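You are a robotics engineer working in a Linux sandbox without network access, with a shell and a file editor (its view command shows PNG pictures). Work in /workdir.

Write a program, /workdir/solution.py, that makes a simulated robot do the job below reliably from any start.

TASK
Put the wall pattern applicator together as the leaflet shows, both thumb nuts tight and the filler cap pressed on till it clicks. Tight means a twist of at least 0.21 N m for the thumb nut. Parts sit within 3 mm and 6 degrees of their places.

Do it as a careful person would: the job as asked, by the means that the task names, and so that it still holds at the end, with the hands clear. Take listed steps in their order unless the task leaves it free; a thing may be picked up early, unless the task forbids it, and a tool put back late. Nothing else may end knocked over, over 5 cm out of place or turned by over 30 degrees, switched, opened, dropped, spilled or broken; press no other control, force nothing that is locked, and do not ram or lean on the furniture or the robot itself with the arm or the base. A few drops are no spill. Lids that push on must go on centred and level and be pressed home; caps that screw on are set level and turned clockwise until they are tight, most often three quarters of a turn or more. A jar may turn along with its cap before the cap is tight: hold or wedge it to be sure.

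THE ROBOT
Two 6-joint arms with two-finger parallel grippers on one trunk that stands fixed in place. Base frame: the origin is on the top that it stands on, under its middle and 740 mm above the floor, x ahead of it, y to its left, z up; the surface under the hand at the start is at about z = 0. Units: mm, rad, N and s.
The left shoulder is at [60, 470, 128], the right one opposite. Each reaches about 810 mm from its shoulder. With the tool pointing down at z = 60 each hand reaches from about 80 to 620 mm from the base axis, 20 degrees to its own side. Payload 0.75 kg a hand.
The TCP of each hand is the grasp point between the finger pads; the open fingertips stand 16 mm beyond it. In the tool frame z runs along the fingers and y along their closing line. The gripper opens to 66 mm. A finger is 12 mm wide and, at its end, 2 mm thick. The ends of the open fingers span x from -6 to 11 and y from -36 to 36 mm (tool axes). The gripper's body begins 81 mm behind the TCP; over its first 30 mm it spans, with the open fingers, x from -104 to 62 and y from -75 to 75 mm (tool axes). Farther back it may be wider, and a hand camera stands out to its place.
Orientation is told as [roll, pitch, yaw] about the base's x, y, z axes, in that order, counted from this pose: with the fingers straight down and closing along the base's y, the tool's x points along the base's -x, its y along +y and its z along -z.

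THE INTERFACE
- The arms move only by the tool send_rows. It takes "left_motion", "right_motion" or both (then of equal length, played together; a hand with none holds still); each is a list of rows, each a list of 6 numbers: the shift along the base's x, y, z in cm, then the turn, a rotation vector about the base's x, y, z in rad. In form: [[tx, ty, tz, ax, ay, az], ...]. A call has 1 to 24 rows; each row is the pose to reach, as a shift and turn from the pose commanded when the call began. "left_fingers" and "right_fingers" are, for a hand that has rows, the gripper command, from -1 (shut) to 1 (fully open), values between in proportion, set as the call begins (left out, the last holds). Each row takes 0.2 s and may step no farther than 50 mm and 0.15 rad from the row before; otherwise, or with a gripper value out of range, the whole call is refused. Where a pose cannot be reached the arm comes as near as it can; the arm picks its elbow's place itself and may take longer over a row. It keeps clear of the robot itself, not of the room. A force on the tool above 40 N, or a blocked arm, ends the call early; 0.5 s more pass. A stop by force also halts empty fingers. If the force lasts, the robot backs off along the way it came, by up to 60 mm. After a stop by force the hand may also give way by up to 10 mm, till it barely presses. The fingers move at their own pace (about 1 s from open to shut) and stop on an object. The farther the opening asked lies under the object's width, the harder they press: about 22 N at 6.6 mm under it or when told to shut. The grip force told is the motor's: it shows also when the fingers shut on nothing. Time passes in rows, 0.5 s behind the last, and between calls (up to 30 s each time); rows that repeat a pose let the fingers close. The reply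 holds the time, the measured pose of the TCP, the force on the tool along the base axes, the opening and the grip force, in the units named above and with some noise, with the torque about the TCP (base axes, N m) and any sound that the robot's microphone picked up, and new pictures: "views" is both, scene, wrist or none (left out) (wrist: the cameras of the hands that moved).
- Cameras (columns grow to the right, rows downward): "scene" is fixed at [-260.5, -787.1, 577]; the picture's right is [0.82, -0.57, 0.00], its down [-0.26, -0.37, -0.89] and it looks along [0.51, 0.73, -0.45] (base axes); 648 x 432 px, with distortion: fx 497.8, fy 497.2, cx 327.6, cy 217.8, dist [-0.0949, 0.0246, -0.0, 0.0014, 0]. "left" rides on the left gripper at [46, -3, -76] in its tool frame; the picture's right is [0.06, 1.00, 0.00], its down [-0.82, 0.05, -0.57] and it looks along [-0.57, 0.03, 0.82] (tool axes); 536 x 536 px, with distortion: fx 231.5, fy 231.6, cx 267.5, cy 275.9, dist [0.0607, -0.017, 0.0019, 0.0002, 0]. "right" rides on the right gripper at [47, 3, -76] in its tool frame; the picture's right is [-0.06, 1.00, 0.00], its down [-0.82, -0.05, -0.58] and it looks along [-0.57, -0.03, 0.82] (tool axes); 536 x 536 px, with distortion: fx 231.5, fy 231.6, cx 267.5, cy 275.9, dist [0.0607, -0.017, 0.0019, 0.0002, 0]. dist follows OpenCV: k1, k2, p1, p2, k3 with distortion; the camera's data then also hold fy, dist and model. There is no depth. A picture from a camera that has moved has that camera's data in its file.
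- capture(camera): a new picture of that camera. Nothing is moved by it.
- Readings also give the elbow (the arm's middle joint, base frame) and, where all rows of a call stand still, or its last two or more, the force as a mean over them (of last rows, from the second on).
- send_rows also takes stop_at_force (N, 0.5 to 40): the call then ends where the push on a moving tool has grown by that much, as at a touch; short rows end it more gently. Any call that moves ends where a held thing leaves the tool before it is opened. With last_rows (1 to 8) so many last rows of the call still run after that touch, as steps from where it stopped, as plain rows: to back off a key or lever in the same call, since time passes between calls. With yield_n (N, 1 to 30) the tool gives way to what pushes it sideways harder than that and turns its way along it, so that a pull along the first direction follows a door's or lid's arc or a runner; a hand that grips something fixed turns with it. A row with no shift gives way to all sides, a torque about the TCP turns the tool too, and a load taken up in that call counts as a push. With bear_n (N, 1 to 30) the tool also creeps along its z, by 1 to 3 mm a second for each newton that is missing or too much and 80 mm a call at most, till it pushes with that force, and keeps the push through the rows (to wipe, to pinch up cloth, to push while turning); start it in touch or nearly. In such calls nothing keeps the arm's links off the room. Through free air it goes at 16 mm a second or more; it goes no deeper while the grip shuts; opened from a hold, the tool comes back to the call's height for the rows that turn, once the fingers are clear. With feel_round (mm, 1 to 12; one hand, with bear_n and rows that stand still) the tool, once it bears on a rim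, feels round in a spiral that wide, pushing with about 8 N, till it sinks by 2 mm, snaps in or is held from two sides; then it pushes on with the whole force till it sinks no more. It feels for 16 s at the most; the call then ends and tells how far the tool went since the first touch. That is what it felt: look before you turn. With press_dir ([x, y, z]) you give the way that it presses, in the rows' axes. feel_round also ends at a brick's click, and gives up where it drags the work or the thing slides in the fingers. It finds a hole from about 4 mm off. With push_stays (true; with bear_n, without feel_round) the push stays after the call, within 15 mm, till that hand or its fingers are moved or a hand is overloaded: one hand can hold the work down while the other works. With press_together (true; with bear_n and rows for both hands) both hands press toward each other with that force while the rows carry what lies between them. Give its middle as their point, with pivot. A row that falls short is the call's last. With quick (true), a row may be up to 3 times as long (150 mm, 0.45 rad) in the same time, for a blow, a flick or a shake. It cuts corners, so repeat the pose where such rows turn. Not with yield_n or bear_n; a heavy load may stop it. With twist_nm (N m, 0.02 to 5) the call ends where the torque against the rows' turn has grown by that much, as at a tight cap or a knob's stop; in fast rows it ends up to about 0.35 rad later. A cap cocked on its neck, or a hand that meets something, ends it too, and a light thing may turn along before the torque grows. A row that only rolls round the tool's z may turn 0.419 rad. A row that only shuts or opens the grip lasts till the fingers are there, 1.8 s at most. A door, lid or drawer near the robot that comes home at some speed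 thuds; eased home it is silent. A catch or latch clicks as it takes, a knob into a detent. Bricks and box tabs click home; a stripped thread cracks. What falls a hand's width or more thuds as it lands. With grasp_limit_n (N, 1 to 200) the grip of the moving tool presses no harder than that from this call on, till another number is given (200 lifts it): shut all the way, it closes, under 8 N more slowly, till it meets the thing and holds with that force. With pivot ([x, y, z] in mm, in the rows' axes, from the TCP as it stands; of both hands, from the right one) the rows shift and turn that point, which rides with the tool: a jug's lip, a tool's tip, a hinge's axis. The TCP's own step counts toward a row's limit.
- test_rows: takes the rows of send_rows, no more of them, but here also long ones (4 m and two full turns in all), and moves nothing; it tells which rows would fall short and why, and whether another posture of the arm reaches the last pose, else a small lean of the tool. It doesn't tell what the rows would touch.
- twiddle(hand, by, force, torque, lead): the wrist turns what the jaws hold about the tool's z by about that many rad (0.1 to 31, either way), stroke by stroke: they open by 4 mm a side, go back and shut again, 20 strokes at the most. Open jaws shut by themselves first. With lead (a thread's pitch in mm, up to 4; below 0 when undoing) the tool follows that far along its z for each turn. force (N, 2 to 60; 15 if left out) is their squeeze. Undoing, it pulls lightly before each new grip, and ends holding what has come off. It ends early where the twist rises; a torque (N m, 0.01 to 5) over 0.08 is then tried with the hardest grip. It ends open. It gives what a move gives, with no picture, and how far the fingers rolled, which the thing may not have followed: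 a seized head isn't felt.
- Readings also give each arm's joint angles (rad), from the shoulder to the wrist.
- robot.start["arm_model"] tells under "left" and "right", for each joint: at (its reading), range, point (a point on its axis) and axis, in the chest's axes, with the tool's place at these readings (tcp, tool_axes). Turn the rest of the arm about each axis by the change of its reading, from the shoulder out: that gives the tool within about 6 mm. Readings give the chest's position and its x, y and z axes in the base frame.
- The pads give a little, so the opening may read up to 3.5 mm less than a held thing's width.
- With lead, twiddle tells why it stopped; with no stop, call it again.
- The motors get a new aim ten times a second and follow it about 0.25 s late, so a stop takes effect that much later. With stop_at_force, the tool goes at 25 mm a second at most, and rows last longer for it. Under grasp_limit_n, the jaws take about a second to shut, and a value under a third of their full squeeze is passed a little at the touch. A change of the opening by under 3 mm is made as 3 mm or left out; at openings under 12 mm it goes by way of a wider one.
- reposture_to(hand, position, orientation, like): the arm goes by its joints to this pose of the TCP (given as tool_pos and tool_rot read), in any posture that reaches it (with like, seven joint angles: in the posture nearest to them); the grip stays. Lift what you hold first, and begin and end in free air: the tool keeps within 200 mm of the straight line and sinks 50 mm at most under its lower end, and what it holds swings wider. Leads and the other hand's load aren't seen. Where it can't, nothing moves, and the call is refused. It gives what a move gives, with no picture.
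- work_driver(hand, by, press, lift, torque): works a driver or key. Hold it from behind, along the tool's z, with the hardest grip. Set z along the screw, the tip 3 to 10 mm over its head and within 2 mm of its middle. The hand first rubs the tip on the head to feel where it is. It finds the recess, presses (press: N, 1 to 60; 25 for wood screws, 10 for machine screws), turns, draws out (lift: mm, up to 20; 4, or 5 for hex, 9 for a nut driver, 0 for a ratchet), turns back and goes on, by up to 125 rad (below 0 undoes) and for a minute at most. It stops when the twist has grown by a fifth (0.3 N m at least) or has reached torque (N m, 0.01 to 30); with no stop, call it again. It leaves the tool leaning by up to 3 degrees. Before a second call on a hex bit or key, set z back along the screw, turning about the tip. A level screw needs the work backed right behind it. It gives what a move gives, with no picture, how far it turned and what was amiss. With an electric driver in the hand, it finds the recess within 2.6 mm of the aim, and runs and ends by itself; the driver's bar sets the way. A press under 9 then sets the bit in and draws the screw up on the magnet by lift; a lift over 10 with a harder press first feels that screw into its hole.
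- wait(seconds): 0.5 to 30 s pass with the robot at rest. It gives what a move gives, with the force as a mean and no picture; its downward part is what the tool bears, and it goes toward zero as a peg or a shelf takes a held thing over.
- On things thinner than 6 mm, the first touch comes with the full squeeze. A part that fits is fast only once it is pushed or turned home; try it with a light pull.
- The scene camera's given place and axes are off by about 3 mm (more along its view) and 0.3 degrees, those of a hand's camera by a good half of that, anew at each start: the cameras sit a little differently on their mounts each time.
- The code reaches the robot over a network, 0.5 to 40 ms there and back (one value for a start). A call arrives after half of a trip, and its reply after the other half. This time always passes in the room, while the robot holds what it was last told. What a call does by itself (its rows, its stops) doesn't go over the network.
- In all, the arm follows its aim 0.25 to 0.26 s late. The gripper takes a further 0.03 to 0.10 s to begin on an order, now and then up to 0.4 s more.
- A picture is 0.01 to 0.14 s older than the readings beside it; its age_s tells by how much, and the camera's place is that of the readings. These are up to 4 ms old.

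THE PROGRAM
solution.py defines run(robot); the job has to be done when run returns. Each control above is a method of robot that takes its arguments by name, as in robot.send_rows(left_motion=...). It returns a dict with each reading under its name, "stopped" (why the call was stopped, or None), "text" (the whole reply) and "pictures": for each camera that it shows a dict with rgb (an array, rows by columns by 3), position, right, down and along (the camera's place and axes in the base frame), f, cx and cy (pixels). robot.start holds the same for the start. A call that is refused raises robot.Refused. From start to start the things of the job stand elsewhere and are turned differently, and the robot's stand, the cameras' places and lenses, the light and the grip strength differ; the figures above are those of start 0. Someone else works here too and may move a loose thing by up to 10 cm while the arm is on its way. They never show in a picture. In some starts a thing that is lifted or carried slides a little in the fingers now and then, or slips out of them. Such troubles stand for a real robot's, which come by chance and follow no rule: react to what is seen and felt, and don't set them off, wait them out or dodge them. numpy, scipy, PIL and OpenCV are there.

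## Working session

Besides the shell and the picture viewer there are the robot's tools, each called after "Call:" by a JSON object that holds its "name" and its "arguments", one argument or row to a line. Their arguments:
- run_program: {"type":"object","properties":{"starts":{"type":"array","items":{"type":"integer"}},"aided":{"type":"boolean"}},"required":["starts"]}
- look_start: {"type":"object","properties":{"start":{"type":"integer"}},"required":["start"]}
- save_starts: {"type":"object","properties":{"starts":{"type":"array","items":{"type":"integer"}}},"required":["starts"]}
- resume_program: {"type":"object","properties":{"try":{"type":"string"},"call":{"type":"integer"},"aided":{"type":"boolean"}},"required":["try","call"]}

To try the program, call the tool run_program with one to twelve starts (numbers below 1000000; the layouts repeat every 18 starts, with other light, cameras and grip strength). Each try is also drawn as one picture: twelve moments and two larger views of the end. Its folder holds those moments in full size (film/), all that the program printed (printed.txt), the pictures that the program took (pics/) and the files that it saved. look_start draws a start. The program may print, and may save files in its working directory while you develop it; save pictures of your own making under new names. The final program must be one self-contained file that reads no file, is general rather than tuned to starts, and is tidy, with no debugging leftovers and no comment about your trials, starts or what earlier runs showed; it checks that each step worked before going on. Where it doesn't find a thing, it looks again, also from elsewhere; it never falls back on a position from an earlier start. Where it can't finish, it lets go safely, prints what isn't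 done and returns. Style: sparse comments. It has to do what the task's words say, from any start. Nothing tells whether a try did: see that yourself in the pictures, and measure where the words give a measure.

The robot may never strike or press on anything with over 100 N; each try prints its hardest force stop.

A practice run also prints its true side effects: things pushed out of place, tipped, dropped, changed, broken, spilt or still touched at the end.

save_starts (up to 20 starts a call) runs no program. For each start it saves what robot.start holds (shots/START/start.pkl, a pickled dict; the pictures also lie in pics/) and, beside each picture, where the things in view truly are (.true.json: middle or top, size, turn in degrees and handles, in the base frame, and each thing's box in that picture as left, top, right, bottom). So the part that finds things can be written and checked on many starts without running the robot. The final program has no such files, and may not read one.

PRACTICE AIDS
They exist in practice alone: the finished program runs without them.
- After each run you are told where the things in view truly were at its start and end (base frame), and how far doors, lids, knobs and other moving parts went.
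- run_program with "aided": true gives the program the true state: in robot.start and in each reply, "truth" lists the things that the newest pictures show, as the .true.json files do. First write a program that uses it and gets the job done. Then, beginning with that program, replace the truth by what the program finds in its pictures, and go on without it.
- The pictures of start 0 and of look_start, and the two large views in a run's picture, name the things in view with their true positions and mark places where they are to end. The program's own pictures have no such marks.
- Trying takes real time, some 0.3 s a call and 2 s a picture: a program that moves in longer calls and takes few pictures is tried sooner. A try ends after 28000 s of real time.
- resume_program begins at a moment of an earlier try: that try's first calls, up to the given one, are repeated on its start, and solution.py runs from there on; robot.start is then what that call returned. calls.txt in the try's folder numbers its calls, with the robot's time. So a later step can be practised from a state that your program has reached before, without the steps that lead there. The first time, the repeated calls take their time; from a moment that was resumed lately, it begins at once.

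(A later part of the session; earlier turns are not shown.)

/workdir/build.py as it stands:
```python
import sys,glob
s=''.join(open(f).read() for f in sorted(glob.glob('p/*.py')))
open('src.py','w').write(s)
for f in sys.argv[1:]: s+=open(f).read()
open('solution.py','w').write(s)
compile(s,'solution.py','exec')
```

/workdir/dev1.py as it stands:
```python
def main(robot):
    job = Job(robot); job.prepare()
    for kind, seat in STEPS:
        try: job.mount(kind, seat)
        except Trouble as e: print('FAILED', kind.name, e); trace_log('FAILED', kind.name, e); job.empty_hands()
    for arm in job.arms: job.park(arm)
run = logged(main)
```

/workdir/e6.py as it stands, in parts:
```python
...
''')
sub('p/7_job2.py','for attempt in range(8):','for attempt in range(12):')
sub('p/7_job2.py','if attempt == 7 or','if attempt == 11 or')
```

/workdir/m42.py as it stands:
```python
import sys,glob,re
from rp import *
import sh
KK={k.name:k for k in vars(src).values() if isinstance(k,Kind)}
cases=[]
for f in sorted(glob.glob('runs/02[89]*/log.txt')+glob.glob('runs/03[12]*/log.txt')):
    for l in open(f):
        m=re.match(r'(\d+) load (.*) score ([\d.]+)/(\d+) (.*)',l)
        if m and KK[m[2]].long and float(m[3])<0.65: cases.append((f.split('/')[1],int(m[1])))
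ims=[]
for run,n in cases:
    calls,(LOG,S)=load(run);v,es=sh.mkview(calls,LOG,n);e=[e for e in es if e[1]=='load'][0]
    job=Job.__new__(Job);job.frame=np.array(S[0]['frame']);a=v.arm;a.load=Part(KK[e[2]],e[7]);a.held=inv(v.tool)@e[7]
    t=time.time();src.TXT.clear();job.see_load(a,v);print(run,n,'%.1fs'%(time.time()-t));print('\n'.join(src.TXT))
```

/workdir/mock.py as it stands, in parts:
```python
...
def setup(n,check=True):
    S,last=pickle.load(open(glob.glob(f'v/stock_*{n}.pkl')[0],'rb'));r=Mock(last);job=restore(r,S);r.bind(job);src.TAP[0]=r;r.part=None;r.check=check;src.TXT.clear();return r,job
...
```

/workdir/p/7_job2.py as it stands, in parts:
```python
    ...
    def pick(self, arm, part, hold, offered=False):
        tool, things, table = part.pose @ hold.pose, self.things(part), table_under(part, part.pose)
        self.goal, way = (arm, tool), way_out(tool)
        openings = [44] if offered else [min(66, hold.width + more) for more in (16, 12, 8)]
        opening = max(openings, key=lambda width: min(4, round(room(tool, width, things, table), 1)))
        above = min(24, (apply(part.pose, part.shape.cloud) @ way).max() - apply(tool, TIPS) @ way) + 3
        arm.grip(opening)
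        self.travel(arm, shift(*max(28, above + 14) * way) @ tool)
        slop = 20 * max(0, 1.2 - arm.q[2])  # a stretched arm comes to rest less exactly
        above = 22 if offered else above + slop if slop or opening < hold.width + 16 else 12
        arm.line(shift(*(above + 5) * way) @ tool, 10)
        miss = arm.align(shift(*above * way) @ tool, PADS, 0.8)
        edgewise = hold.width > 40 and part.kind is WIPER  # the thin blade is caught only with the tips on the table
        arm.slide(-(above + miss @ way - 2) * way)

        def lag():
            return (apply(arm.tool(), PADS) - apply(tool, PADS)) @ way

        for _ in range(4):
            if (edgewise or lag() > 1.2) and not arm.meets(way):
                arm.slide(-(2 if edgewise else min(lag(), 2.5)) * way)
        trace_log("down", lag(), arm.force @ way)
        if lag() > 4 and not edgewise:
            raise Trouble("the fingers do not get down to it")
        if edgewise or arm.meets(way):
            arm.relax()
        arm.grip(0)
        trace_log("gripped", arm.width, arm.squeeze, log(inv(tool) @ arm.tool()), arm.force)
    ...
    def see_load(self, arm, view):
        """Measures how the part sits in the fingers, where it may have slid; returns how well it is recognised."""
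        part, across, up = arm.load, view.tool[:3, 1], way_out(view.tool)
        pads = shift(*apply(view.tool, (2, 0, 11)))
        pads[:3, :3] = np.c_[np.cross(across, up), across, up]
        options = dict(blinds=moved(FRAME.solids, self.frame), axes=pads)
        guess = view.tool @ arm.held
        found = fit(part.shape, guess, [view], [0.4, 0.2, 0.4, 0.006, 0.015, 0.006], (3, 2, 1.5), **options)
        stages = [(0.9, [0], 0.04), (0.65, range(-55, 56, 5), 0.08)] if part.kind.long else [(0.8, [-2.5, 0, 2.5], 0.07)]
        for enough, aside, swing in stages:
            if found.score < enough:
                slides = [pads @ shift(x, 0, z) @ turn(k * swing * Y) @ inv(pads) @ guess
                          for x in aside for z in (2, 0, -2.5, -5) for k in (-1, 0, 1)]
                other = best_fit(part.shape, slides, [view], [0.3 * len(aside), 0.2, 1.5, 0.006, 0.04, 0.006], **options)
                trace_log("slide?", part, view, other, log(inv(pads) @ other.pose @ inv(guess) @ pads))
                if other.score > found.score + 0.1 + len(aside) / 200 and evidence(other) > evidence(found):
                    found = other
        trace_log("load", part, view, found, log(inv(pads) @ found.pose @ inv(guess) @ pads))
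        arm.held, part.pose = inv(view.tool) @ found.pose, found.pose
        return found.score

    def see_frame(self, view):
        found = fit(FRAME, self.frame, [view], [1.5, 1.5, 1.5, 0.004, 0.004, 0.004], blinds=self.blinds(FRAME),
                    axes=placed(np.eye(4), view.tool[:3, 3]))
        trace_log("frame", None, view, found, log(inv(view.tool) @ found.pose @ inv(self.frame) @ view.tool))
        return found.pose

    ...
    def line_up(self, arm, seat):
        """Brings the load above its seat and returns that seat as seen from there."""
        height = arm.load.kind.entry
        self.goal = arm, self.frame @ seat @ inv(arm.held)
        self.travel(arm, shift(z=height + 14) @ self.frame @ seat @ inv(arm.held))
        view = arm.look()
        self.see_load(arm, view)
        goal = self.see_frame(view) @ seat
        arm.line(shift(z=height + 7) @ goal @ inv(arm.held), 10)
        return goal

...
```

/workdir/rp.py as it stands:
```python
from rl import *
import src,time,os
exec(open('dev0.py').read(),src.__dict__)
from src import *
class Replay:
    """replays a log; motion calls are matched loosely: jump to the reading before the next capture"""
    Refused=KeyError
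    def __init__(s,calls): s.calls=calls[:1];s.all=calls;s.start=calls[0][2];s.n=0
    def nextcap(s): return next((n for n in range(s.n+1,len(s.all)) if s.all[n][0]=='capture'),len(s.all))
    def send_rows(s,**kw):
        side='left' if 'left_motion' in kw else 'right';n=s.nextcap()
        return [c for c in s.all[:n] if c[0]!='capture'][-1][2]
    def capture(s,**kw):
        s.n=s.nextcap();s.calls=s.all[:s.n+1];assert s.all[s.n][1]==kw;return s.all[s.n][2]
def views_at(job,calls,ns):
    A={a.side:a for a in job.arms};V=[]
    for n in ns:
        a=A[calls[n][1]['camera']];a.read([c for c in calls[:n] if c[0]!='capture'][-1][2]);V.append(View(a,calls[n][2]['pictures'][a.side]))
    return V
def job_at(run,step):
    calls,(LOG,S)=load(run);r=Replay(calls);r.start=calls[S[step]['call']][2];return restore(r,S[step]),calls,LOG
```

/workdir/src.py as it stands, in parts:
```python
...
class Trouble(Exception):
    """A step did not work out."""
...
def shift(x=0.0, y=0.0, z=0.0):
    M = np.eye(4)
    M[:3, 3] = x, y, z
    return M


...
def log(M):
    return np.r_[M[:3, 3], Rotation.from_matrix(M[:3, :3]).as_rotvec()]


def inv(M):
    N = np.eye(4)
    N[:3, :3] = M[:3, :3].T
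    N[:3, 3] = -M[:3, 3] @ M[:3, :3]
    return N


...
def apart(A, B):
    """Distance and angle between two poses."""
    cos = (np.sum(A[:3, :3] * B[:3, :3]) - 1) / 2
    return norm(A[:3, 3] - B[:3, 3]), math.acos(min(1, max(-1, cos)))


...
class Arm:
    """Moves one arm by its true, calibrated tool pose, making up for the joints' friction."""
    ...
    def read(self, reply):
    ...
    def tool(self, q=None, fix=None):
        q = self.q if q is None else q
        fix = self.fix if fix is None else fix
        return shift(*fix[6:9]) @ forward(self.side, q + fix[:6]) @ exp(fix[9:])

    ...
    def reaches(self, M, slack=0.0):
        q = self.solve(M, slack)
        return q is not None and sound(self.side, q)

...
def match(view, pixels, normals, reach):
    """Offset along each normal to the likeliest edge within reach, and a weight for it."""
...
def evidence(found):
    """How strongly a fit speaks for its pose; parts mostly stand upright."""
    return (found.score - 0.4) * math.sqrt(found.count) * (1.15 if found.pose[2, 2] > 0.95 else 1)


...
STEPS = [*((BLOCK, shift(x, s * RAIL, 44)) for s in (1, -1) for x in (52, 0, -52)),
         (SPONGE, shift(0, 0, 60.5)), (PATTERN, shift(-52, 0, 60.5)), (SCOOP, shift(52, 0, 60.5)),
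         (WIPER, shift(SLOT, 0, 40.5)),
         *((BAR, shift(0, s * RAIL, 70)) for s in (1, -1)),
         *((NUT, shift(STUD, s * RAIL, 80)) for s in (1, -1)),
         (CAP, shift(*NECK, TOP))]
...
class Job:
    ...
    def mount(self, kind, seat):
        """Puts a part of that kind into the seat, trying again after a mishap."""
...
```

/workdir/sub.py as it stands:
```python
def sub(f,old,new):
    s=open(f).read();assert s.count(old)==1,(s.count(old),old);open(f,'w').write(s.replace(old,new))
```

```bash
cd /workdir && sed -i 's/a=v.arm;a.load/a=v.arm;a.side="x";a.load/' m42.py && python3 m42.py 2>&1 | tail -70
```

```text
028_start217 389 0.1s
0 slide? wiper score 0.69/158 [-0.34 -0.57 -3.44 -0.17 -1.48  0.46]
0 load wiper score 0.69/158 [-0.34 -0.57 -3.44 -0.17 -1.48  0.46]
028_start219 447 2.6s
0 slide? wiper score 0.62/154 [-0.07  0.02 -4.18 -0.   -1.73  0.03]
0 slide? wiper score 0.60/154 [-0.06  0.01 -4.37 -0.01 -1.8   0.03]
0 load wiper score 0.62/154 [-0.07  0.02 -4.18 -0.   -1.73  0.03]
028_start223 308 2.5s
0 slide? pattern roller score 0.68/50 [ 0.   -0.03 -0.43 -0.01 -0.44 -0.08]
0 slide? pattern roller score 0.71/52 [-5.36  0.07  0.62  0.01 -2.11 -0.04]
0 load pattern roller score 0.61/49 [-0.06 -0.01 -0.15  0.   -0.25 -0.09]
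028_start225 453 0.1s
0 slide? wiper score 0.66/217 [ 0.25  0.46 -5.69  0.17 -2.49 -0.4 ]
0 load wiper score 0.66/217 [ 0.25  0.46 -5.69  0.17 -2.49 -0.4 ]
028_start227 444 1.8s
0 slide? wiper score 0.68/38 [ 0.    0.01 -0.19 -0.    0.01 -0.02]
0 slide? wiper score 0.89/27 [-29.31   0.17   1.01  -0.01  -1.51  -0.24]
0 load wiper score 0.89/27 [-29.31   0.17   1.01  -0.01  -1.51  -0.24]
028_start230 341 0.2s
0 slide? pattern roller score 0.68/53 [-0.08  0.03 -0.08  0.   -0.22 -0.02]
0 load pattern roller score 0.66/53 [-0.11  0.03 -0.03  0.   -0.17 -0.02]
028_start232 321 2.5s
0 slide? pattern roller score 0.59/49 [-0.    0.08  0.69  0.01  0.62 -0.11]
0 slide? pattern roller score 0.70/50 [-3.68  0.13  1.16  0.01 -0.68  0.11]
0 load pattern roller score 0.58/50 [-0.05 -0.02  0.01 -0.   -0.12  0.15]
029_start235 651 0.1s
0 slide? wiper score 0.73/157 [ 0.43 -0.61 -4.12 -0.15 -1.58  0.34]
0 load wiper score 0.73/157 [ 0.43 -0.61 -4.12 -0.15 -1.58  0.34]
029_start237 498 2.5s
0 slide? wiper score 0.67/159 [ 0.66  0.03 -4.86  0.15 -1.92  0.47]
0 slide? wiper score 0.72/117 [-33.4    0.27  -3.44  -0.05   0.93  -0.18]
0 load wiper score 0.63/156 [ 0.05  0.   -0.02 -0.   -0.02  0.06]
029_start239 338 2.6s
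0 slide? pattern roller score 0.32/56 [-0.02  0.1  -2.19  0.04 -2.16 -0.16]
0 slide? pattern roller score 0.90/58 [-1.7   0.04  3.22  0.05 -9.88 -0.3 ]
0 load pattern roller score 0.90/58 [-1.7   0.04  3.22  0.05 -9.88 -0.3 ]
029_start240 1272 1.8s
0 slide? wiper score 0.57/67 [ 0.   -0.02  0.16 -0.02 -0.19  0.03]
0 slide? wiper score 0.65/65 [-4.53  0.14  2.36 -0.01  3.55  0.03]
0 load wiper score 0.59/68 [-0.03 -0.    0.02 -0.02  0.11  0.05]
029_start241 571 2.4s
0 slide? wiper score 0.64/153 [-0.23  0.18 -2.18  0.08 -0.98 -0.14]
0 slide? wiper score 0.70/115 [-35.87   0.04  -3.15   0.01  -0.03   0.28]
0 load wiper score 0.60/152 [-0.35  0.03 -0.11 -0.03 -0.15  0.26]
029_start243 649 0.1s
0 slide? wiper score 0.76/70 [-0.1   0.02 -0.52 -0.23 -0.39 -0.2 ]
0 load wiper score 0.73/70 [-0.17  0.02 -0.14 -0.23 -0.14 -0.2 ]
031_start250 406 2.4s
0 slide? wiper score 0.66/151 [ 0.04  0.06 -0.31 -0.01 -0.13  0.17]
0 slide? wiper score 0.70/109 [-44.7    0.04  -4.81   0.02  -0.25   0.21]
0 load wiper score 0.65/151 [ 0.05  0.07 -0.25  0.01 -0.11  0.16]
032_start257 820 2.5s
0 slide? pattern roller score 0.62/56 [-0.07  0.03  0.34  0.    0.24  0.05]
0 slide? pattern roller score 0.70/56 [-2.69  0.05  1.17  0.   -1.11  0.01]
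0 load pattern roller score 0.59/56 [-0.08 -0.    0.12 -0.    0.03  0.05]
032_start259 1406 2.6s
0 slide? wiper score 0.64/152 [ 0.5   0.27 -4.83  0.02 -0.54  0.17]
0 slide? wiper score 0.66/164 [ 6.4   0.27 -4.64  0.07 -0.82  0.23]
0 load wiper score 0.63/150 [ 0.04  0.04 -0.07  0.02 -0.02  0.  ]
032_start260 943 2.0s
0 slide? wiper score 0.64/74 [ 0.03  0.03  0.83 -0.02 -0.44  0.04]
0 slide? wiper score 0.66/71 [-1.54 -0.21 -2.07 -0.07  4.24 -0.04]
0 load wiper score 0.62/74 [ 0.    0.05  0.13 -0.02 -0.62  0.  ]
032_start261 472 2.0s
0 slide? keeper bar score 0.46/119 [ 0.   -0.01 -0.02  0.   -0.72  0.01]
0 slide? keeper bar score 0.96/120 [30.49 -0.04 -0.26 -0.01  0.23 -0.02]
0 load keeper bar score 0.96/120 [30.49 -0.04 -0.26 -0.01  0.23 -0.02]
```

```bash
cd /workdir && python3 - <<'E'
from sub import sub
f='p/7_job2.py'
sub(f,'''        stages = [(0.9, [0], 0.04), (0.65, range(-55, 56, 5), 0.08)] if part.kind.long else [(0.8, [-2.5, 0, 2.5], 0.07)]
        for enough, aside, swing in stages:
            if found.score < enough:
''','''        lengthwise = [(0.9, [0], 0.04), (0.65, range(-55, 56, 5), 0.08)]
        for enough, aside, swing in lengthwise if part.kind.long else [(0.8, [-2.5, 0, 2.5], 0.07)]:
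            if found.score < enough:
''')
sub(f,'''                if other.score > found.score + 0.1 + len(aside) / 200 and evidence(other) > evidence(found):''','''                if other.score > found.score + 0.09 + len(aside) / 200 and other.count > 0.8 * found.count:''')
sub(f,'''        self.see_load(arm, view)
        goal = self.see_frame(view) @ seat
''','''        if self.see_load(arm, view) < 0.5 - 0.1 * self.daring or apart(inv(arm.held), arm.hold.pose)[0] > 15:
            raise Trouble("it does not sit right in the fingers")
        goal = self.see_frame(view) @ seat
''')
E
python3 build.py dev0.py dev1.py && cat > m43.py <<'E'
import sys,glob,re
from rp import *
# how far from nominal were holds at line_up, and slides accepted under the old rule but not the new
for f in sorted(glob.glob('runs/02[89]*/log.txt')+glob.glob('runs/03[12]*/log.txt')):
    L=open(f).read().split('\n')
    for i,l in enumerate(L):
        m=re.match(r'(\d+) load (.*) score ([\d.]+)/(\d+) \[(.*)\]',l)
        if m:
            d=np.array(m[5].split(),float)
            if np.abs(d[:3]).max()>1.5 or np.abs(d[3:]).max()>3: print(f[5:17],l, '|', L[i+1][:12])
E
python3 m43.py | tail -60
```

```text
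029_start240 1272 load wiper score 0.51/68 [-0.08 -0.08 -2.14 -0.02  1.46  0.3 ] | 1272 frame  
029_start241 116 load bearing block score 0.83/75 [ 1.46  0.03 -1.56  0.    8.54 -0.06] | 123 put 0.44
029_start241 152 load bearing block score 0.82/103 [-0.26  0.01  0.55  0.05  3.61  0.  ] | 157 put 0.20
029_start241 571 load wiper score 0.63/153 [-0.29  0.07 -1.87 -0.08  1.25  0.33] | 575 offered 
029_start241 1039 load thumb nut score 0.82/44 [ 0.09 -0.03 -0.57 -0.01  3.78 -0.  ] | 1039 frame  
029_start241 1067 load thumb nut score 0.86/44 [ 0.34 -0.   -2.34 -0.03  1.63  0.  ] | 1067 frame  
029_start242 188 load bearing block score 0.68/66 [ 2.6  -0.03 -3.61 -0.04  1.89  0.03] | 188 frame  s
029_start242 503 load sponge roller score 0.96/50 [-0.01  0.09 -2.82 -0.    0.34 -0.27] | 503 frame  s
029_start242 531 load pattern roller score 0.73/55 [-0.21 -0.05 -8.17 -0.02 -1.23 -0.03] | 531 frame  s
029_start242 562 load scoop roller score 0.83/46 [ 0.11 -0.16 -2.26 -0.04 -1.79  0.01] | 562 frame  s
029_start242 599 load wiper score 0.80/245 [-0.05  0.6  -5.44  0.1  -0.    0.15] | 604 offered 
029_start242 619 load wiper score 0.80/65 [-0.1  -0.05 -2.17  0.03  3.57 -0.74] | 619 frame  s
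029_start242 724 load keeper bar score 0.91/118 [-0.12  0.09  1.53 -0.09 -0.23  0.31] | 728 put -1.1
029_start242 906 load thumb nut score 0.89/45 [-0.01  0.03  0.5  -0.03  3.02  0.  ] | 906 frame  s
029_start243 139 load bearing block score 0.94/121 [-1.33 -0.04 -3.81 -0.05  1.86  0.08] | 144 put -0.3
029_start243 431 load bearing block score 0.27/111 [ 2.08 -0.1  -5.14 -0.02 -5.25 -0.01] | 435 put 11.1
029_start243 493 load bearing block score 0.73/75 [ 0.18 -0.04 -2.72 -0.01 -0.43  0.01] | 493 frame  s
029_start243 631 load wiper score 0.76/244 [-0.31  0.5  -5.24 -0.03 -1.45  0.42] | 636 offered 
029_start243 649 load wiper score 0.61/71 [ 0.02  0.01  1.92 -0.22  0.45 -0.9 ] | 649 frame  s
031_start247 367 load wiper score 0.77/244 [ 0.18  0.52 -5.35  0.02 -0.24  0.06] | 372 offered 
031_start247 386 load wiper score 0.76/71 [ 0.02  0.06 -2.56  0.04  1.06 -0.05] | 386 frame  s
031_start249 451 load bearing block score 0.96/51 [ 2.63  0.02 -3.57  0.04  3.12 -0.03] | 459 put -0.8
031_start249 577 load bearing block score 0.76/72 [ 0.28  0.01 -2.18 -0.01  1.96 -0.02] | 577 frame  s
031_start249 669 load pattern roller score 0.76/54 [-0.07  0.04 -0.39  0.   -5.    0.03] | 669 frame  s
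031_start250 208 load bearing block score 0.95/57 [-0.46 -0.05  1.85  0.03  8.2   0.01] | 212 put 2.97
031_start251 353 load pattern roller score 0.76/50 [-0.02  0.07  0.27  0.03 -3.25 -0.47] | 353 frame  s
031_start252 648 load thumb nut score 0.85/46 [ 0.83 -0.01 -1.66  0.   -0.26 -0.  ] | 648 frame  s
031_start253 87 load bearing block score 0.78/79 [-0.14  0.01 -2.01  0.02  0.2   0.01] | 87 frame  sc
031_start253 115 load bearing block score 0.88/69 [ 0.64  0.02 -1.54  0.03 -0.34 -0.05] | 121 put 1.20
031_start253 407 load wiper score 0.68/150 [-0.07  0.42 -5.65  0.01 -0.74  0.16] | 411 offered 
031_start253 576 load thumb nut score 0.80/46 [ 1.29  0.09 -2.23  0.01 -0.78  0.02] | 576 frame  s
032_start249 90 load bearing block score 0.85/75 [ 0.76  0.   -2.73 -0.01  2.09  0.02] | 90 frame  sc
032_start249 173 load bearing block score 0.82/67 [ 2.05 -0.08 -2.67 -0.02  1.3  -0.03] | 181 put 3.30
032_start249 231 load bearing block score 0.77/74 [ 0.58  0.   -1.72  0.   -0.4  -0.02] | 231 frame  s
032_start255 469 load wiper score 0.65/150 [ 0.09  0.23 -4.41  0.09 -0.14  0.13] | 473 offered 
032_start255 488 load wiper score 0.92/75 [-0.02  0.26 -2.16  0.16  0.2  -0.01] | 488 frame  s
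032_start257 113 load bearing block score 0.85/84 [-0.03 -0.01 -2.01  0.01 -0.45  0.04] | 113 frame  s
032_start257 590 load bearing block score 0.35/49 [ 2.42 -0.    2.17  0.03  2.33 -0.  ] | 597 put 11.4
032_start257 882 load wiper score 0.89/46 [ 0.12 -0.09 -1.68  0.02  0.13 -0.61] | 882 frame  s
032_start258 114 load bearing block score 0.81/72 [ 0.43  0.05 -1.71  0.03 -0.58  0.01] | 114 frame  s
032_start258 226 load bearing block score 0.85/74 [ 0.52  0.01 -1.57 -0.   -0.65  0.01] | 226 frame  s
032_start258 591 load pattern roller score 0.67/51 [-0.06  0.03 -0.09  0.   -3.17  0.08] | 591 frame  s
032_start258 655 load wiper score 0.79/216 [ 0.43  0.58 -6.1   0.28  0.12 -1.49] | 660 offered 
032_start258 675 load wiper score 0.80/71 [ 0.14  0.06 -2.47  0.11  1.41 -0.39] | 675 frame  s
032_start259 146 load bearing block score 0.80/59 [ 2.99  0.03  1.45  0.02  7.88 -0.01] | 152 put -1.5
032_start259 176 load bearing block score 0.85/62 [ 2.9  -0.07 -4.64  0.01 -8.73  0.03] | 184 put -3.8
032_start259 235 load bearing block score 0.87/53 [ -0.63  -0.01   2.17   0.   -11.53   0.  ] | 248 put 4.52
032_start259 270 load bearing block score 0.61/110 [-0.4   0.12  0.76  0.02  5.32  0.05] | 275 put 1.98
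032_start259 306 load bearing block score 0.77/64 [ 2.06 -0.05  2.1  -0.04  3.04  0.04] | 313 put 2.23
032_start259 387 load bearing block score 0.54/54 [ 3.13 -0.01  3.06 -0.01 -4.16  0.01] | 395 put -4.7
032_start259 424 load bearing block score 0.72/86 [  0.11  -0.     2.96   0.13 -10.31   0.01] | 430 put -0.1
032_start259 672 load bearing block score 0.54/70 [ 1.73 -0.05  5.06 -0.04  1.24  0.03] | 678 put -1.2
032_start259 744 load bearing block score 0.98/58 [ 3.4  -0.03 -0.23 -0.03  5.97  0.  ] | 749 put 1.69
032_start259 1314 load sponge roller score 0.94/53 [ 0.08  0.03 -9.91  0.01  0.34  0.06] | 1314 frame  
032_start259 1406 load wiper score 0.64/149 [ 0.1   0.31 -2.03  0.07 -0.73 -0.14] | 1410 offered
032_start259 1521 load thumb nut score 0.76/54 [ 0.08 -0.01 -4.39  0.02 -0.98 -0.  ] | 1525 put 0.8
032_start260 921 load wiper score 0.80/244 [-0.25  0.57 -5.01  0.12  0.04 -0.03] | 926 offered 
032_start261 408 load wiper score 0.85/68 [-0.03  0.16 -1.71 -0.18 -0.57 -0.26] | 408 frame  s
032_start262 135 load bearing block score 0.91/81 [ 0.26 -0.03 -2.12 -0.02 -0.65  0.  ] | 140 put 0.45
032_start262 814 load wiper score 0.78/37 [ 0.1   0.11 -4.39 -0.01  0.16 -0.04] | 814 frame  s
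```

```bash
cd /workdir && (seq 100 117 | OMP_NUM_THREADS=1 xargs -P2 -n1 python3 mock.py) 2>&1 | tail -40 | cut -c1-220
```

```text
  File "/workdir/src.py", line 1987, in seat
    goal = self.insert(arm, seat)
  File "/workdir/src.py", line 1842, in insert
    goal = self.line_up(arm, seat)
  File "/workdir/src.py", line 1823, in line_up
    if self.see_load(arm, view) < 0.5 - 0.1 * self.daring or apart(inv(arm.held), arm.hold.pose)[0] > 15:
       ^^^^^^^^^^^^^^^^^^^^^^^^^^^^^^^^^^^^^^^^^^^^^^^^^^
TypeError: '<' not supported between instances of 'NoneType' and 'float'
Traceback (most recent call last):
  File "/workdir/mock.py", line 60, in <module>
    try: job.mount(kind,seat)
         ~~~~~~~~~^^^^^^^^^^^
  File "<string>", line 53, in mount
  File "/workdir/src.py", line 2008, in mount
    return self.seat(part, seat)
           ~~~~~~~~~^^^^^^^^^^^^
  File "/workdir/src.py", line 1987, in seat
    goal = self.insert(arm, seat)
  File "/workdir/src.py", line 1842, in insert
    goal = self.line_up(arm, seat)
  File "/workdir/src.py", line 1823, in line_up
    if self.see_load(arm, view) < 0.5 - 0.1 * self.daring or apart(inv(arm.held), arm.hold.pose)[0] > 15:
       ^^^^^^^^^^^^^^^^^^^^^^^^^^^^^^^^^^^^^^^^^^^^^^^^^^
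TypeError: '<' not supported between instances of 'NoneType' and 'float'
Traceback (most recent call last):
  File "/workdir/mock.py", line 60, in <module>
    try: job.mount(kind,seat)
         ~~~~~~~~~^^^^^^^^^^^
  File "<string>", line 53, in mount
  File "/workdir/src.py", line 2008, in mount
    return self.seat(part, seat)
           ~~~~~~~~~^^^^^^^^^^^^
  File "/workdir/src.py", line 1987, in seat
    goal = self.insert(arm, seat)
  File "/workdir/src.py", line 1842, in insert
    goal = self.line_up(arm, seat)
  File "/workdir/src.py", line 1823, in line_up
    if self.see_load(arm, view) < 0.5 - 0.1 * self.daring or apart(inv(arm.held), arm.hold.pose)[0] > 15:
       ^^^^^^^^^^^^^^^^^^^^^^^^^^^^^^^^^^^^^^^^^^^^^^^^^^
TypeError: '<' not supported between instances of 'NoneType' and 'float'
```

```bash
cd /workdir && cat mock.py && cat mock2.py | head -40
```

```text
"""ideal robot: python3 mock.py <layout start> [-v]"""
from rp import *
import sys,glob
class Mock:
    class Refused(Exception): pass
    def __init__(s,last):
        s.start=dict(last);s.r=dict(last);s.calls=[('start',{},s.r)];s.rows=0;s.worst={};s.r['stopped']=None;s.r['t']=0;s.tag=''
    def bind(s,job): s.job=job;s.cmd={a.side:a.command.copy() for a in job.arms};s.nut=0
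    def send_rows(s,**kw):
        side='left' if 'left_motion' in kw else 'right';rows=kw[side+'_motion'];arm=[a for a in s.job.arms if a.side==side][0]
        assert 1<=len(rows)<=24,len(rows)
        r=s.r=dict(s.r);r['text']='';r['stopped']=None;c0=prev=s.cmd[side];q=arm.q
        for row in rows:
            M=placed(turn(row[3:])@c0,c0[:3,3]+10*np.array(row[:3]));d,a=apart(prev,M)
            pure=d<1e-6 and norm(log(inv(prev)@M)[3:5])<1e-2
            if d>50 or a>(.419 if pure else .15): raise s.Refused('row too long %.1f %.3f'%(d,a))
            prev=M;aim=inverse(side,M)
            if aim is None: r['text']='out of reach';prev=forward(side,q+sag(q));break
            aim[5]+=2*math.pi*round((q[5]-aim[5])/2/math.pi)
            e=aim-q-sag(q);q=q+np.sign(e)*np.maximum(abs(e)-friction(q),0)
            things=[t for t in s.job.things(arm.load,s.part)]+[(OTHER_HAND,o.tool()) for o in s.job.arms if o is not arm]
            if s.check:
                g=room(arm.tool(q),r[side+'_gripper_width'],things);k=s.tag
                if g<s.worst.get(k,(1,))[0]: s.worst[k]=(round(g,1),side,arm.tool(q)[:3,3].round(),sys._getframe(4).f_code.co_name,sys._getframe(5).f_code.co_name)
        if 'twist_nm' in kw:
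            s.nut+=1
            if s.nut%3==0: r['stopped']='the torque grew'
        s.cmd[side]=prev if not r['stopped'] else forward(side,q+sag(q));s.rows+=len(rows);r['t']+=.2*len(rows)+.5
        M=forward(side,q);r[side+'_tool_pos']=M[:3,3];r[side+'_tool_rot']=Rotation.from_matrix((M@inv(DOWN))[:3,:3]).as_euler('xyz');r[side+'_joint angles']=np.insert(q,2,0)
        if side+'_fingers' in kw:
            w=(kw[side+'_fingers']+1)*33
            if w==0 and sys._getframe(2).f_code.co_name=='grip': w=s.width-1
            r[side+'_gripper_width']=w
        s.calls.append(('send_rows',kw,r));return r
class FV:
    def __init__(s,arm): s.tool=arm.tool()
Arm.look=lambda arm:FV(arm)
src.measure=lambda part,views,blinds:Fit(part.pose,1,100,None)
src.best_fit=lambda shape,guesses,*a,**k:Fit(guesses[len(guesses)//2],1,100,None)
Job.see_load=lambda *a:None
Job.see_frame=lambda job,v:job.frame
def locate(job,arm,part,seat,within=0): part.pose=job.frame@seat;return True
Job.locate=locate
Arm.tighten=lambda *a:True
_sp=Arm.spring
def spring(arm,*a): arm.clicked=True;return _sp(arm,*a)
Arm.spring=spring
src.fit=lambda shape,M,*a,**k:Fit(M,1,100,None)
_pick=Job.pick
def pick(job,arm,part,hold,**k): arm.robot.width=hold.width;arm.robot.part=part;return _pick(job,arm,part,hold,**k)
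Job.pick=pick
def seek(job,part): raise SystemExit('seek')
Job.seek=seek
def setup(n,check=True):
    S,last=pickle.load(open(glob.glob(f'v/stock_*{n}.pkl')[0],'rb'));r=Mock(last);job=restore(r,S);r.bind(job);src.TAP[0]=r;r.part=None;r.check=check;src.TXT.clear();return r,job
if __name__=='__main__':
    n=sys.argv[1];r,job=setup(n);t0=time.time();out=[]
    for k,(kind,seat) in enumerate(STEPS):
        r.tag=k;m=len(src.TXT);t=time.time()
        try: job.mount(kind,seat)
        except Trouble as e: out.append(f'\n  FAIL {k} {kind.name} {e}');continue
        L=src.TXT[m:];P=[l.split() for l in L if ' plan ' in l]
        out.append('%d:%s%s'%(k,''.join(('L' if 'left' in p else 'R') if 'True' in p else ('l' if 'left' in p else 'r') for p in P),'(%ds)'%(time.time()-t) if time.time()-t>8 else ''))
        out+=['\n  '+l+'\n' for l in L if 'TROUBLE' in l][:2]
    print(n,'sim %ds cpu %ds'%(r.r['t'],time.time()-t0),*out,{k:v for k,v in r.worst.items() if v[0]<0 and v[3] not in ('put_down','let_down') and k not in (9,14) and v[0]<-1})
    if '-v' in sys.argv: print('\n'.join(l for l in src.TXT if ' plan ' in l or 'STEP' in l or 'TROU' in l))
"""toppled parts in the mock: python3 mock2.py layout"""
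from mock import *
def meas(part,views,blinds):
    M=part.pose
    for rest,L in part.kind.landings:
        if norm(L[2,:3]-M[2,:3])<1e-3: M=M@inv(L)@rest;break
    return Fit(M,1,100,None)
src.measure=meas
n=sys.argv[1];rng=np.random.default_rng(int(n));out=[]
for step,kind in ((0,BLOCK),(10,BAR),(12,NUT),(14,CAP)):
    for ri,rest in enumerate(kind.rests[1:],1):
        r,job=setup(n)
        for k in range(step):
            p=[p for p in job.parts if p.kind is STEPS[k][0] and not p.seated][0];p.pose,p.seated=job.frame@STEPS[k][1],True
        seat=STEPS[step][1];point=apply(job.frame@seat,(0,0,0))
        p=min([p for p in job.parts if p.kind is kind],key=lambda p:norm(p.middle-point))
        a=math.atan2(p.pose[1,0],p.pose[0,0]) if kind is BAR else rng.uniform(0,6.3)
        p.pose=shift(*p.middle[:2])@turn(a*Z)@rest
        t=time.time();r.tag=step
        try: job.mount(kind,seat);res=''
        except Trouble as e: res='FAIL '+str(e)
        except SystemExit: res='SEEK'
        P=[l.split() for l in src.TXT if ' plan ' in l]
        out.append('%s%d:%s%s%s'%(kind.name[-3:],ri,''.join(('L' if 'left' in p else 'R') if 'True' in p else ('l' if 'left' in p else 'r') for p in P),res,'(%ds)'%(time.time()-t) if time.time()-t>15 else ''))
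print(n,*out,flush=True)
```

```bash
cd /workdir && sed -i 's/Job.see_load=lambda \*a:None/Job.see_load=lambda *a:1/' mock.py && (seq 100 117 | OMP_NUM_THREADS=1 xargs -P2 -n1 python3 mock.py) 2>&1 | tail -40 | cut -c1-260
```

```text
100 sim 897s cpu 25s 0:LL 1:rrLL 2:rrLL 3:RR 4:RR 5:RR 6:LL 7:LL 8:LL 9:RR 10:LL 11:RR 12:rrLL 13:rrRR 14:RR {}
101 sim 978s cpu 28s 0:rrLL 1:rrLL 2:rrLL 3:rrrrLL 
  157 TROUBLE bearing block the fingers do not get down to it
 4:RR 5:RR 6:LL 7:LL 8:LL 9:RR 10:rrLL 11:RR 12:LL 13:RR 14:LL {}
102 sim 930s cpu 29s 0:LL 1:rrLL 2:rrLL 3:RR 4:RR 5:rrRR 6:LL 7:LL 8:LL 9:RR 10:rrLL 11:RR 12:rrLL 13:RR 14:RR {}
103 sim 909s cpu 26s 0:LL 1:LL 2:rrLL 3:RR 4:RR 5:RR 6:LL 7:LL 8:LL 9:rr 10:rrLL 11:RR 12:rrLL 13:rrRR 14:RR {}
104 sim 879s cpu 24s 0:LL 1:rrLL 2:rrLL 3:RR 4:RR 5:RR 6:LL 7:LL 8:LL 9:RR 10:rrLL 11:RR 12:rrLL 13:RR 14:RR {}
105 sim 874s cpu 29s 0:LL 1:rrLL 2:rrLL 3:RR 4:rrRR 5:RR 6:LL 7:LL 8:LL 9:RR 10:rrLL 11:RR 12:LL 13:RR 14:RR {2: (np.float64(-1.1), 'right', array([463., -72.,  26.]), 'pick', 'pick')}
107 sim 848s cpu 22s 0:LL 1:rrLL 2:rrLL 3:RR 4:RR 5:RR 6:LL 7:LL 8:LL 9:RR 10:RR 11:RR 12:rrLL 13:RR 14:RR {}
106 sim 1043s cpu 31s 0:LL 1:LL 2:LL 3:rrLL 4:rrLL 5:rrLL 6:LL 7:LL 8:LL 9:rr 10:rrLL 11:RR 12:LL 13:rrLL 14:llLL {}
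108 sim 894s cpu 22s 0:rrLL 1:rrLL 2:rrLL 3:RR 4:RR 5:RR 6:LL 7:LL 8:LL 9:RR 10:LL 11:RR 12:LL 13:rrRR 14:RR {}
109 sim 918s cpu 26s 0:LL 1:rrLL 2:rrLL 3:RR 4:RR 5:RR 6:LL 7:LL 8:LL 9:rr 10:rrLL 11:RR 12:rrLL 13:RR 14:RR {11: (np.float64(-1.7), 'right', array([ 195., -403.,   44.]), 'pick', 'pick')}
110 sim 791s cpu 20s 0:LL 1:LL 2:rrLL 3:RR 4:RR 5:RR 6:LL 7:LL 8:LL 9:RR 10:RR 11:RR 12:rrLL 13:RR 14:RR {}
111 sim 985s cpu 31s 0:rrLL 1:rrLL 2:rrLL 3:RR 4:RR 5:rrRR 6:LL 7:LL 8:LL 9:rr 10:LL 11:RR 12:rrLL 13:RR 14:RR {5: (np.float64(-2.7), 'right', array([ 136., -362.,   46.]), 'pick', 'pick')}
112 sim 828s cpu 20s 0:LL 1:LL 2:rrLL 3:RR 4:RR 5:RR 6:LL 7:LL 8:LL 9:RR 10:rrLL 11:RR 12:rrLL 13:RR 14:RR {}
113 sim 907s cpu 26s 0:rrLL 1:rrLL 2:rrLL 3:RR 4:RR 5:RR 6:LL 7:LL 8:LL 9:RR 10:LL 11:RR 12:rrLL 13:RR 14:LL {11: (np.float64(-2.1), 'right', array([ 339., -335.,   20.]), 'pick', 'fetch')}
114 sim 963s cpu 30s 0:rrLL 1:rrLL 2:rrLL 3:RR 4:RR 5:RR 6:LL 7:LL 8:LL 9:rr 10:LL 11:RR 12:rrLL 13:RR 14:RR {}
115 sim 846s cpu 28s 0:LL 1:LL 2:LL 3:RR 4:LL 5:rrRR 6:LL 7:LL 8:LL 9:rr(8s) 10:LL 11:RR 12:rrLL 13:RR 14:LL {}
116 sim 924s cpu 29s 0:rrLL 1:rrLL 2:rrLL 3:RR 4:RR 5:RR 6:LL 7:LL 8:LL 9:rr 10:LL 11:RR 12:rrLL 13:RR 14:RR {}
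117 sim 764s cpu 21s 0:LL 1:llLL 2:RR 3:RR 4:RR 5:RR 6:LL 7:LL 8:LL 9:rr 10:RR 11:RR 12:RR 13:RR 14:RR {}
```

```bash
cd /workdir && cat > m44.py <<'E'
from mock import *
r,job=setup('101')
_s=Arm.slide
def slide(arm,move,**k):
    a=arm.tool()[:3,3];_s(arm,move,**k)
    if r.tag==3: print('slide',move,arm.tool()[:3,3]-a,arm.q,arm.force,arm.tool()[:3,3])
Arm.slide=slide
for k in range(4):
    r.tag=k;job.mount(*STEPS[k])
print('\n'.join(src.TXT[-32:]))
E
python3 m44.py 2>&1 | tail -70 | cut -c1-200 | grep -v "aligned\|entered\|sunk\|last\|pick " | head -50
```

```text
slide [  0.14   0.   -26.73] [  0.61   0.31 -17.05] [ 0.78  0.95  0.77 -0.49  1.21  1.35] [ 2.2 -0.3  1.1] [561.11 -97.08  37.46]
slide [ 0.01  0.   -2.5 ] [ 0.11  0.09 -1.27] [ 0.78  0.95  0.78 -0.49  1.2   1.36] [ 2.2 -0.3  1.1] [561.22 -97.    36.2 ]
slide [ 0.01  0.   -2.5 ] [ 0.13  0.1  -1.22] [ 0.78  0.95  0.78 -0.49  1.2   1.36] [ 2.2 -0.3  1.1] [561.35 -96.9   34.98]
slide [ 0.01  0.   -2.5 ] [ 0.14  0.11 -1.17] [ 0.78  0.95  0.79 -0.49  1.19  1.36] [ 2.2 -0.3  1.1] [561.48 -96.79  33.82]
slide [ 0.01  0.   -2.5 ] [ 0.15  0.12 -1.12] [ 0.78  0.95  0.79 -0.5   1.18  1.37] [ 2.2 -0.3  1.1] [561.63 -96.67  32.7 ]
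slide [  0.02   0.08 -24.05] [ -0.34   0.03 -24.07] [ 0.56  0.89  0.87  0.24  1.08 -0.64] [ 2.2 -0.3  1.1] [ 563.92 -102.24   28.39]
slide [ 0.    0.01 -1.98] [-0.03  0.   -1.98] [ 0.56  0.89  0.87  0.24  1.08 -0.64] [ 2.2 -0.3  1.1] [ 563.89 -102.24   26.41]
slide [-0.  -0.  -2.5] [-0.02 -0.01 -2.52] [ 1.24  0.3   1.91 -0.1   0.57  0.32] [ 2.2 -0.3  1.1] [218.32 -42.9   31.88]
slide [-0.  -0.  -2.5] [-0.02 -0.01 -2.52] [ 1.24  0.3   1.91 -0.1   0.57  0.33] [ 2.2 -0.3  1.1] [218.3  -42.91  29.36]
slide [-0.  -0.  -2.5] [-0.02 -0.01 -2.52] [ 1.24  0.31  1.91 -0.1   0.56  0.33] [ 2.2 -0.3  1.1] [218.29 -42.92  26.84]
slide [-0.  -0.  -2.5] [-0.02 -0.01 -2.52] [ 1.24  0.31  1.92 -0.1   0.55  0.33] [ 2.2 -0.3  1.1] [218.27 -42.93  24.33]
slide [-0.  -0.  -2.5] [-0.02 -0.01 -2.52] [ 1.24  0.32  1.92 -0.1   0.54  0.33] [ 2.2 -0.3  1.1] [218.25 -42.93  21.81]
slide [-0.  -0.  -2.5] [-0.02 -0.01 -2.52] [ 1.24  0.32  1.92 -0.1   0.54  0.33] [ 2.2 -0.3  1.1] [218.24 -42.94  19.29]
slide [  0.    -0.   -19.79] [ -0.31   0.31 -19.84] [1.24 0.73 1.11 0.08 1.3  0.68] [0.6 0.9 0.2] [221.28 -40.7   28.55]
slide [ 0.   -0.   -1.95] [-0.03  0.03 -1.95] [1.24 0.73 1.12 0.08 1.29 0.68] [0.6 0.9 0.2] [221.24 -40.67  26.6 ]
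slide [-0.   -0.   -7.49] [-0.13  0.09 -7.51] [1.02 0.6  1.18 0.08 1.36 0.99] [0.6 0.9 0.2] [316.73  23.78  77.58]
slide [-0.   -0.   -1.99] [-0.03  0.02 -2.  ] [1.02 0.6  1.18 0.08 1.36 0.99] [0.6 0.9 0.2] [316.7   23.81  75.58]
slide [-0.   -0.   -1.99] [-0.04  0.02 -2.  ] [1.02 0.6  1.18 0.08 1.35 0.99] [0.6 0.9 0.2] [316.66  23.83  73.59]
120 plan bearing block True left [-0.  0. -1.] 0.13 [212.49 238.22  44.  ] [0. 0. 1.]
       [  0.87,  -0.5 ,   0.  , -40.09],
       [  0.  ,   0.  ,   1.  ,   0.  ],
       [  0.  ,   0.  ,   0.  ,   1.  ]]), score=1, count=100, information=None) [0. 0. 0. 0. 0. 0.]
125 plan bearing block True left [-0.  0. -1.] 0.13 [212.49 238.22  44.  ] [0. 0. 1.]
132 down -0.01 0.20
133 gripped 13 0.00 [ 0.38  0.1   0.01 -0.   -0.   -0.  ] [0.6 0.9 0.2]
144 STEP 3 bearing block t 268.00
144 plan bearing block False right [-0.5   0.   -0.87] 3.23 [120. 140.   0.] [0. 0. 1.]
       [  0.39,  -0.92,  -0.  , -99.24],
       [  0.  ,  -0.  ,   1.  ,   0.01],
       [  0.  ,   0.  ,   0.  ,   1.  ]]), score=1, count=100, information=None) [0. 0. 0. 0. 0. 0.]
147 plan bearing block False right [-0.5   0.   -0.87] 2.77 [120. 140.   0.] [0. 0. 1.]
157 down 6.97 1.09
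157 TROUBLE bearing block the fingers do not get down to it
160 plan bearing block False right [-0.34  0.   -0.94] 3.35 [220. -40.   0.] [0. 0. 1.]
       [  0.39,  -0.92,  -0.  , -99.24],
       [  0.  ,  -0.  ,   1.  ,   0.01],
       [  0.  ,   0.  ,   0.  ,   1.  ]]), score=1, count=100, information=None) [0. 0. 0. 0. 0. 0.]
163 plan bearing block False right [-0.34  0.   -0.94] 2.88 [220. -40.   0.] [0. 0. 1.]
170 down -0.00 1.10
171 gripped 19 0.10 [ 0.21  0.37 -0.07 -0.   -0.   -0.  ] [ 2.2 -0.3  1.1]
180 put -7.11 [ 2.2 -0.3  1.1]
183 plan bearing block True left [-0.  0. -1.] 0.16 [315.41  23.7   44.  ] [0. 0. 1.]
       [  0.5 ,  -0.87,   0.  , -40.06],
       [  0.  ,   0.  ,   1.  ,   0.  ],
       [  0.  ,   0.  ,   0.  ,   1.  ]]), score=1, count=100, information=None) [0. 0. 0. 0. 0. 0.]
188 plan bearing block True left [-0.  0. -1.] 0.16 [315.41  23.7   44.  ] [0. 0. 1.]
195 down -0.00 0.20
196 gripped 13 0.00 [ 0.53  0.14  0.01  0.    0.   -0.  ] [0.6 0.9 0.2]
```

```bash
cd /workdir && python3 - <<'E'
from sub import sub
f='p/7_job2.py'
sub(f,'''        for _ in range(4):
            if (edgewise or''','''        for _ in range(4 if edgewise else 7):
            if (edgewise or''')
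E
python3 build.py dev0.py dev1.py && python3 mock.py 101 2>&1 | tail -3 | cut -c1-200; (seq 100 117 | OMP_NUM_THREADS=1 timeout 550 xargs -P2 -n1 python3 mock2.py) 2>&1 | tail -20 | cut -c1-260
```

```text
101 sim 963s cpu 25s 0:rrLL 1:rrLL 2:rrLL 3:rrLL 4:RR 5:RR 6:LL 7:LL 8:LL 9:RR 10:rrLL 11:RR 12:LL 13:RR 14:LL {}
101 ock1:rrLL ock2:llLL ock3:rrrrLL bar1:rrrLL nut1:rrLL nut2:rrLL nut3:rrrrLL cap1:RR cap2:rrRR
100 ock1:llLL ock2:rrLL ock3:llrrLL bar1:rrrLL nut1:rrLL nut2:rrLL nut3:rrllllLL cap1:RR cap2:rrlL
103 ock1:llLL ock2:llLL ock3:rrrllLL bar1:rrrLL nut1:rrLL nut2:rrLL nut3:rrllLL cap1:RR cap2:rrRR
102 ock1:rrrLL ock2:llllLL ock3:llllLL bar1:rrrLL nut1:rrLL nut2:llLL nut3:rrrrLL cap1:RR cap2:rrrrrR
104 ock1:rrllLL ock2:rrLL ock3:rrrrLL bar1:rrrLL nut1:rrLL nut2:rrrrLL nut3:rrllLL cap1:RR cap2:rrRR
105 ock1:llLL ock2:llLL ock3:rrllLL bar1:rrrLL nut1:llLL nut2:llLL nut3:rrrrLL cap1:RR cap2:rrrR
106 ock1:llLL ock2:llllLL ock3:llrrLL bar1:rrrLL nut1:rrLL nut2:rrLL nut3:rrrrLL cap1:SEEK cap2:llrrLL
107 ock1:rrrrLL ock2:rrrrLL ock3:llllLLL bar1:rrlLL nut1:rrLL nut2:rrLLL nut3:rrllLL cap1:RR cap2:rrLL
108 ock1:rrrLL ock2:rrLL ock3:rrrllLL bar1:rrrLL nut1:llLL nut2:llLL nut3:rrllLL cap1:rrRR cap2:rrRR
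109 ock1:rrLLrrLL ock2:rrLL ock3:rrllLL bar1:rrrLL nut1:rrLL nut2:rrLL nut3:rrrrLL cap1:RR cap2:rrlLL
110 ock1:llLL ock2:llllLL ock3:rrrrLL bar1:rrrLL nut1:rrLL nut2:rrLL nut3:rrllLL cap1:RR cap2:rrLL
111 ock1:rrLL ock2:rrLL ock3:rrrllLLL bar1:rrrLL nut1:rrLL nut2:rrLL nut3:rrrrLL cap1:rrLLL cap2:rrrrRR
112 ock1:rrLL ock2:rrLL ock3:rrrrLL bar1:rrrLL nut1:rrLL nut2:rrLL nut3:rrrrLL cap1:RR cap2:rrrrRR
113 ock1:rrLLL ock2:rrLL ock3:rrllLL bar1:rrrLL nut1:rrLL nut2:rrrrLL nut3:rrrrLL cap1:rrRR cap2:rrRR
115 ock1:llLL ock2:llLL ock3:llrrLL bar1:rrrLL nut1:rrLL nut2:rrLL nut3:rrrrrrLL cap1:LL cap2:rrLL
114 ock1:rrLL ock2:rrrrLL ock3:rrrrrrrrrrrrrrrrrrrrrrrrFAIL out of reach bar1:lllLL nut1:rrLL nut2:rrrLL nut3:rrrrrLL cap1:rrRR cap2:rrlllL
116 ock1:rrLL ock2:rrLL ock3:rrrrLLL bar1:rrrLL nut1:rrLL nut2:rrLL nut3:rrrrLL cap1:RR cap2:rrRR
117 ock1:lllLL ock2:llLLL ock3:rrrrRR bar1:rrrLL nut1:rrLL nut2:rrrrLL nut3:rrllLL cap1:RR cap2:rrLL
```

```bash
cd /workdir && cat > m45.py <<'E'
import sys,traceback
s=open('mock2.py').read()
s=s.replace("        t=time.time();r.tag=step","        if (kind.name[-3:]+str(ri))!=sys.argv[2]: continue\n        t=time.time();r.tag=step")
s=s.replace("n=sys.argv[1];","""
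_seat=Job.seat
def seat(job,*a):
    try: return _seat(job,*a)
    except Trouble as e:
        print(e,[f.name+':%d'%f.lineno for f in traceback.extract_tb(e.__traceback__)][1:],[(a.q,a.tool()[:3,3]) for a in job.arms if not a.parked]);raise
Job.seat=seat
n=sys.argv[1];""")
exec(s)
print('\n'.join(l for l in src.TXT if ' plan ' in l)[:1500])
E
python3 m45.py 114 ock3 2>&1 | tail -32 | cut -c1-260; python3 m45.py 106 cap1 2>&1 | tail | cut -c1-260
```

```text
out of reach ['seat:1986', 'fetch:1804', 'pick:50', 'pick:1673', 'line:288', 'straight:285', 'paced:269', 'way:283'] [(array([ 0.71,  1.1 ,  0.35, -0.07,  1.98, -0.52]), array([ 474.83, -136.41,   58.62]))]
out of reach ['seat:1986', 'fetch:1804', 'pick:50', 'pick:1673', 'line:288', 'straight:285', 'paced:269', 'way:283'] [(array([ 0.71,  1.1 ,  0.35, -0.07,  1.98, -0.52]), array([ 474.83, -136.41,   58.62]))]
out of reach ['seat:1986', 'fetch:1804', 'pick:50', 'pick:1673', 'line:288', 'straight:285', 'paced:269', 'way:283'] [(array([ 0.71,  1.1 ,  0.35, -0.07,  1.98, -0.52]), array([ 474.83, -136.41,   58.62]))]
out of reach ['seat:1986', 'fetch:1804', 'pick:50', 'pick:1673', 'line:288', 'straight:285', 'paced:269', 'way:283'] [(array([ 0.71,  1.1 ,  0.35, -0.07,  1.98, -0.52]), array([ 474.83, -136.41,   58.62]))]
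out of reach ['seat:1986', 'fetch:1804', 'pick:50', 'pick:1673', 'line:288', 'straight:285', 'paced:269', 'way:283'] [(array([ 0.71,  1.1 ,  0.35, -0.07,  1.98, -0.52]), array([ 474.84, -136.41,   58.62]))]
out of reach ['seat:1986', 'fetch:1804', 'pick:50', 'pick:1673', 'line:288', 'straight:285', 'paced:269', 'way:283'] [(array([ 0.71,  1.1 ,  0.35, -0.07,  1.98, -0.52]), array([ 474.84, -136.41,   58.62]))]
out of reach ['seat:1986', 'fetch:1804', 'pick:50', 'pick:1673', 'line:288', 'straight:285', 'paced:269', 'way:283'] [(array([ 0.71,  1.1 ,  0.35, -0.07,  1.98, -0.52]), array([ 474.84, -136.42,   58.62]))]
out of reach ['seat:1986', 'fetch:1804', 'pick:50', 'pick:1673', 'line:288', 'straight:285', 'paced:269', 'way:283'] [(array([ 0.71,  1.1 ,  0.35, -0.07,  1.98, -0.52]), array([ 474.84, -136.42,   58.62]))]
out of reach ['seat:1986', 'fetch:1804', 'pick:50', 'pick:1673', 'line:288', 'straight:285', 'paced:269', 'way:283'] [(array([ 0.71,  1.1 ,  0.35, -0.07,  1.98, -0.52]), array([ 474.84, -136.42,   58.62]))]
out of reach ['seat:1986', 'fetch:1804', 'pick:50', 'pick:1673', 'line:288', 'straight:285', 'paced:269', 'way:283'] [(array([ 0.71,  1.1 ,  0.35, -0.07,  1.98, -0.52]), array([ 474.84, -136.42,   58.62]))]
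out of reach ['seat:1986', 'fetch:1804', 'pick:50', 'pick:1673', 'line:288', 'straight:285', 'paced:269', 'way:283'] [(array([ 0.71,  1.1 ,  0.35, -0.07,  1.98, -0.52]), array([ 474.84, -136.42,   58.62]))]
out of reach ['seat:1986', 'fetch:1804', 'pick:50', 'pick:1673', 'line:288', 'straight:285', 'paced:269', 'way:283'] [(array([ 0.71,  1.1 ,  0.35, -0.07,  1.98, -0.52]), array([ 474.84, -136.42,   58.62]))]
114 ock3:rrrrrrrrrrrrrrrrrrrrrrrrFAIL out of reach

it is out of reach ['seat:1986', 'fetch:1793', 'overlook:1623'] []
106 cap1:SEEK
```

```bash
cd /workdir && python3 - <<'E'
from sub import sub
f='p/7_job2.py'
sub(f,'''        slop = 20 * max(0, 1.2 - arm.q[2])  # a stretched arm comes to rest less exactly
''','''        slop = 20 * max(0, 1.2 - arm.q[2]) * arm.reaches(shift(*50 * way) @ tool)  # a stretched arm rests less exactly
''')
E
python3 build.py dev0.py dev1.py && python3 m45.py 114 ock3 2>&1 | tail -5 | cut -c1-260
```

```text
114 ock3:rrrrLL
```

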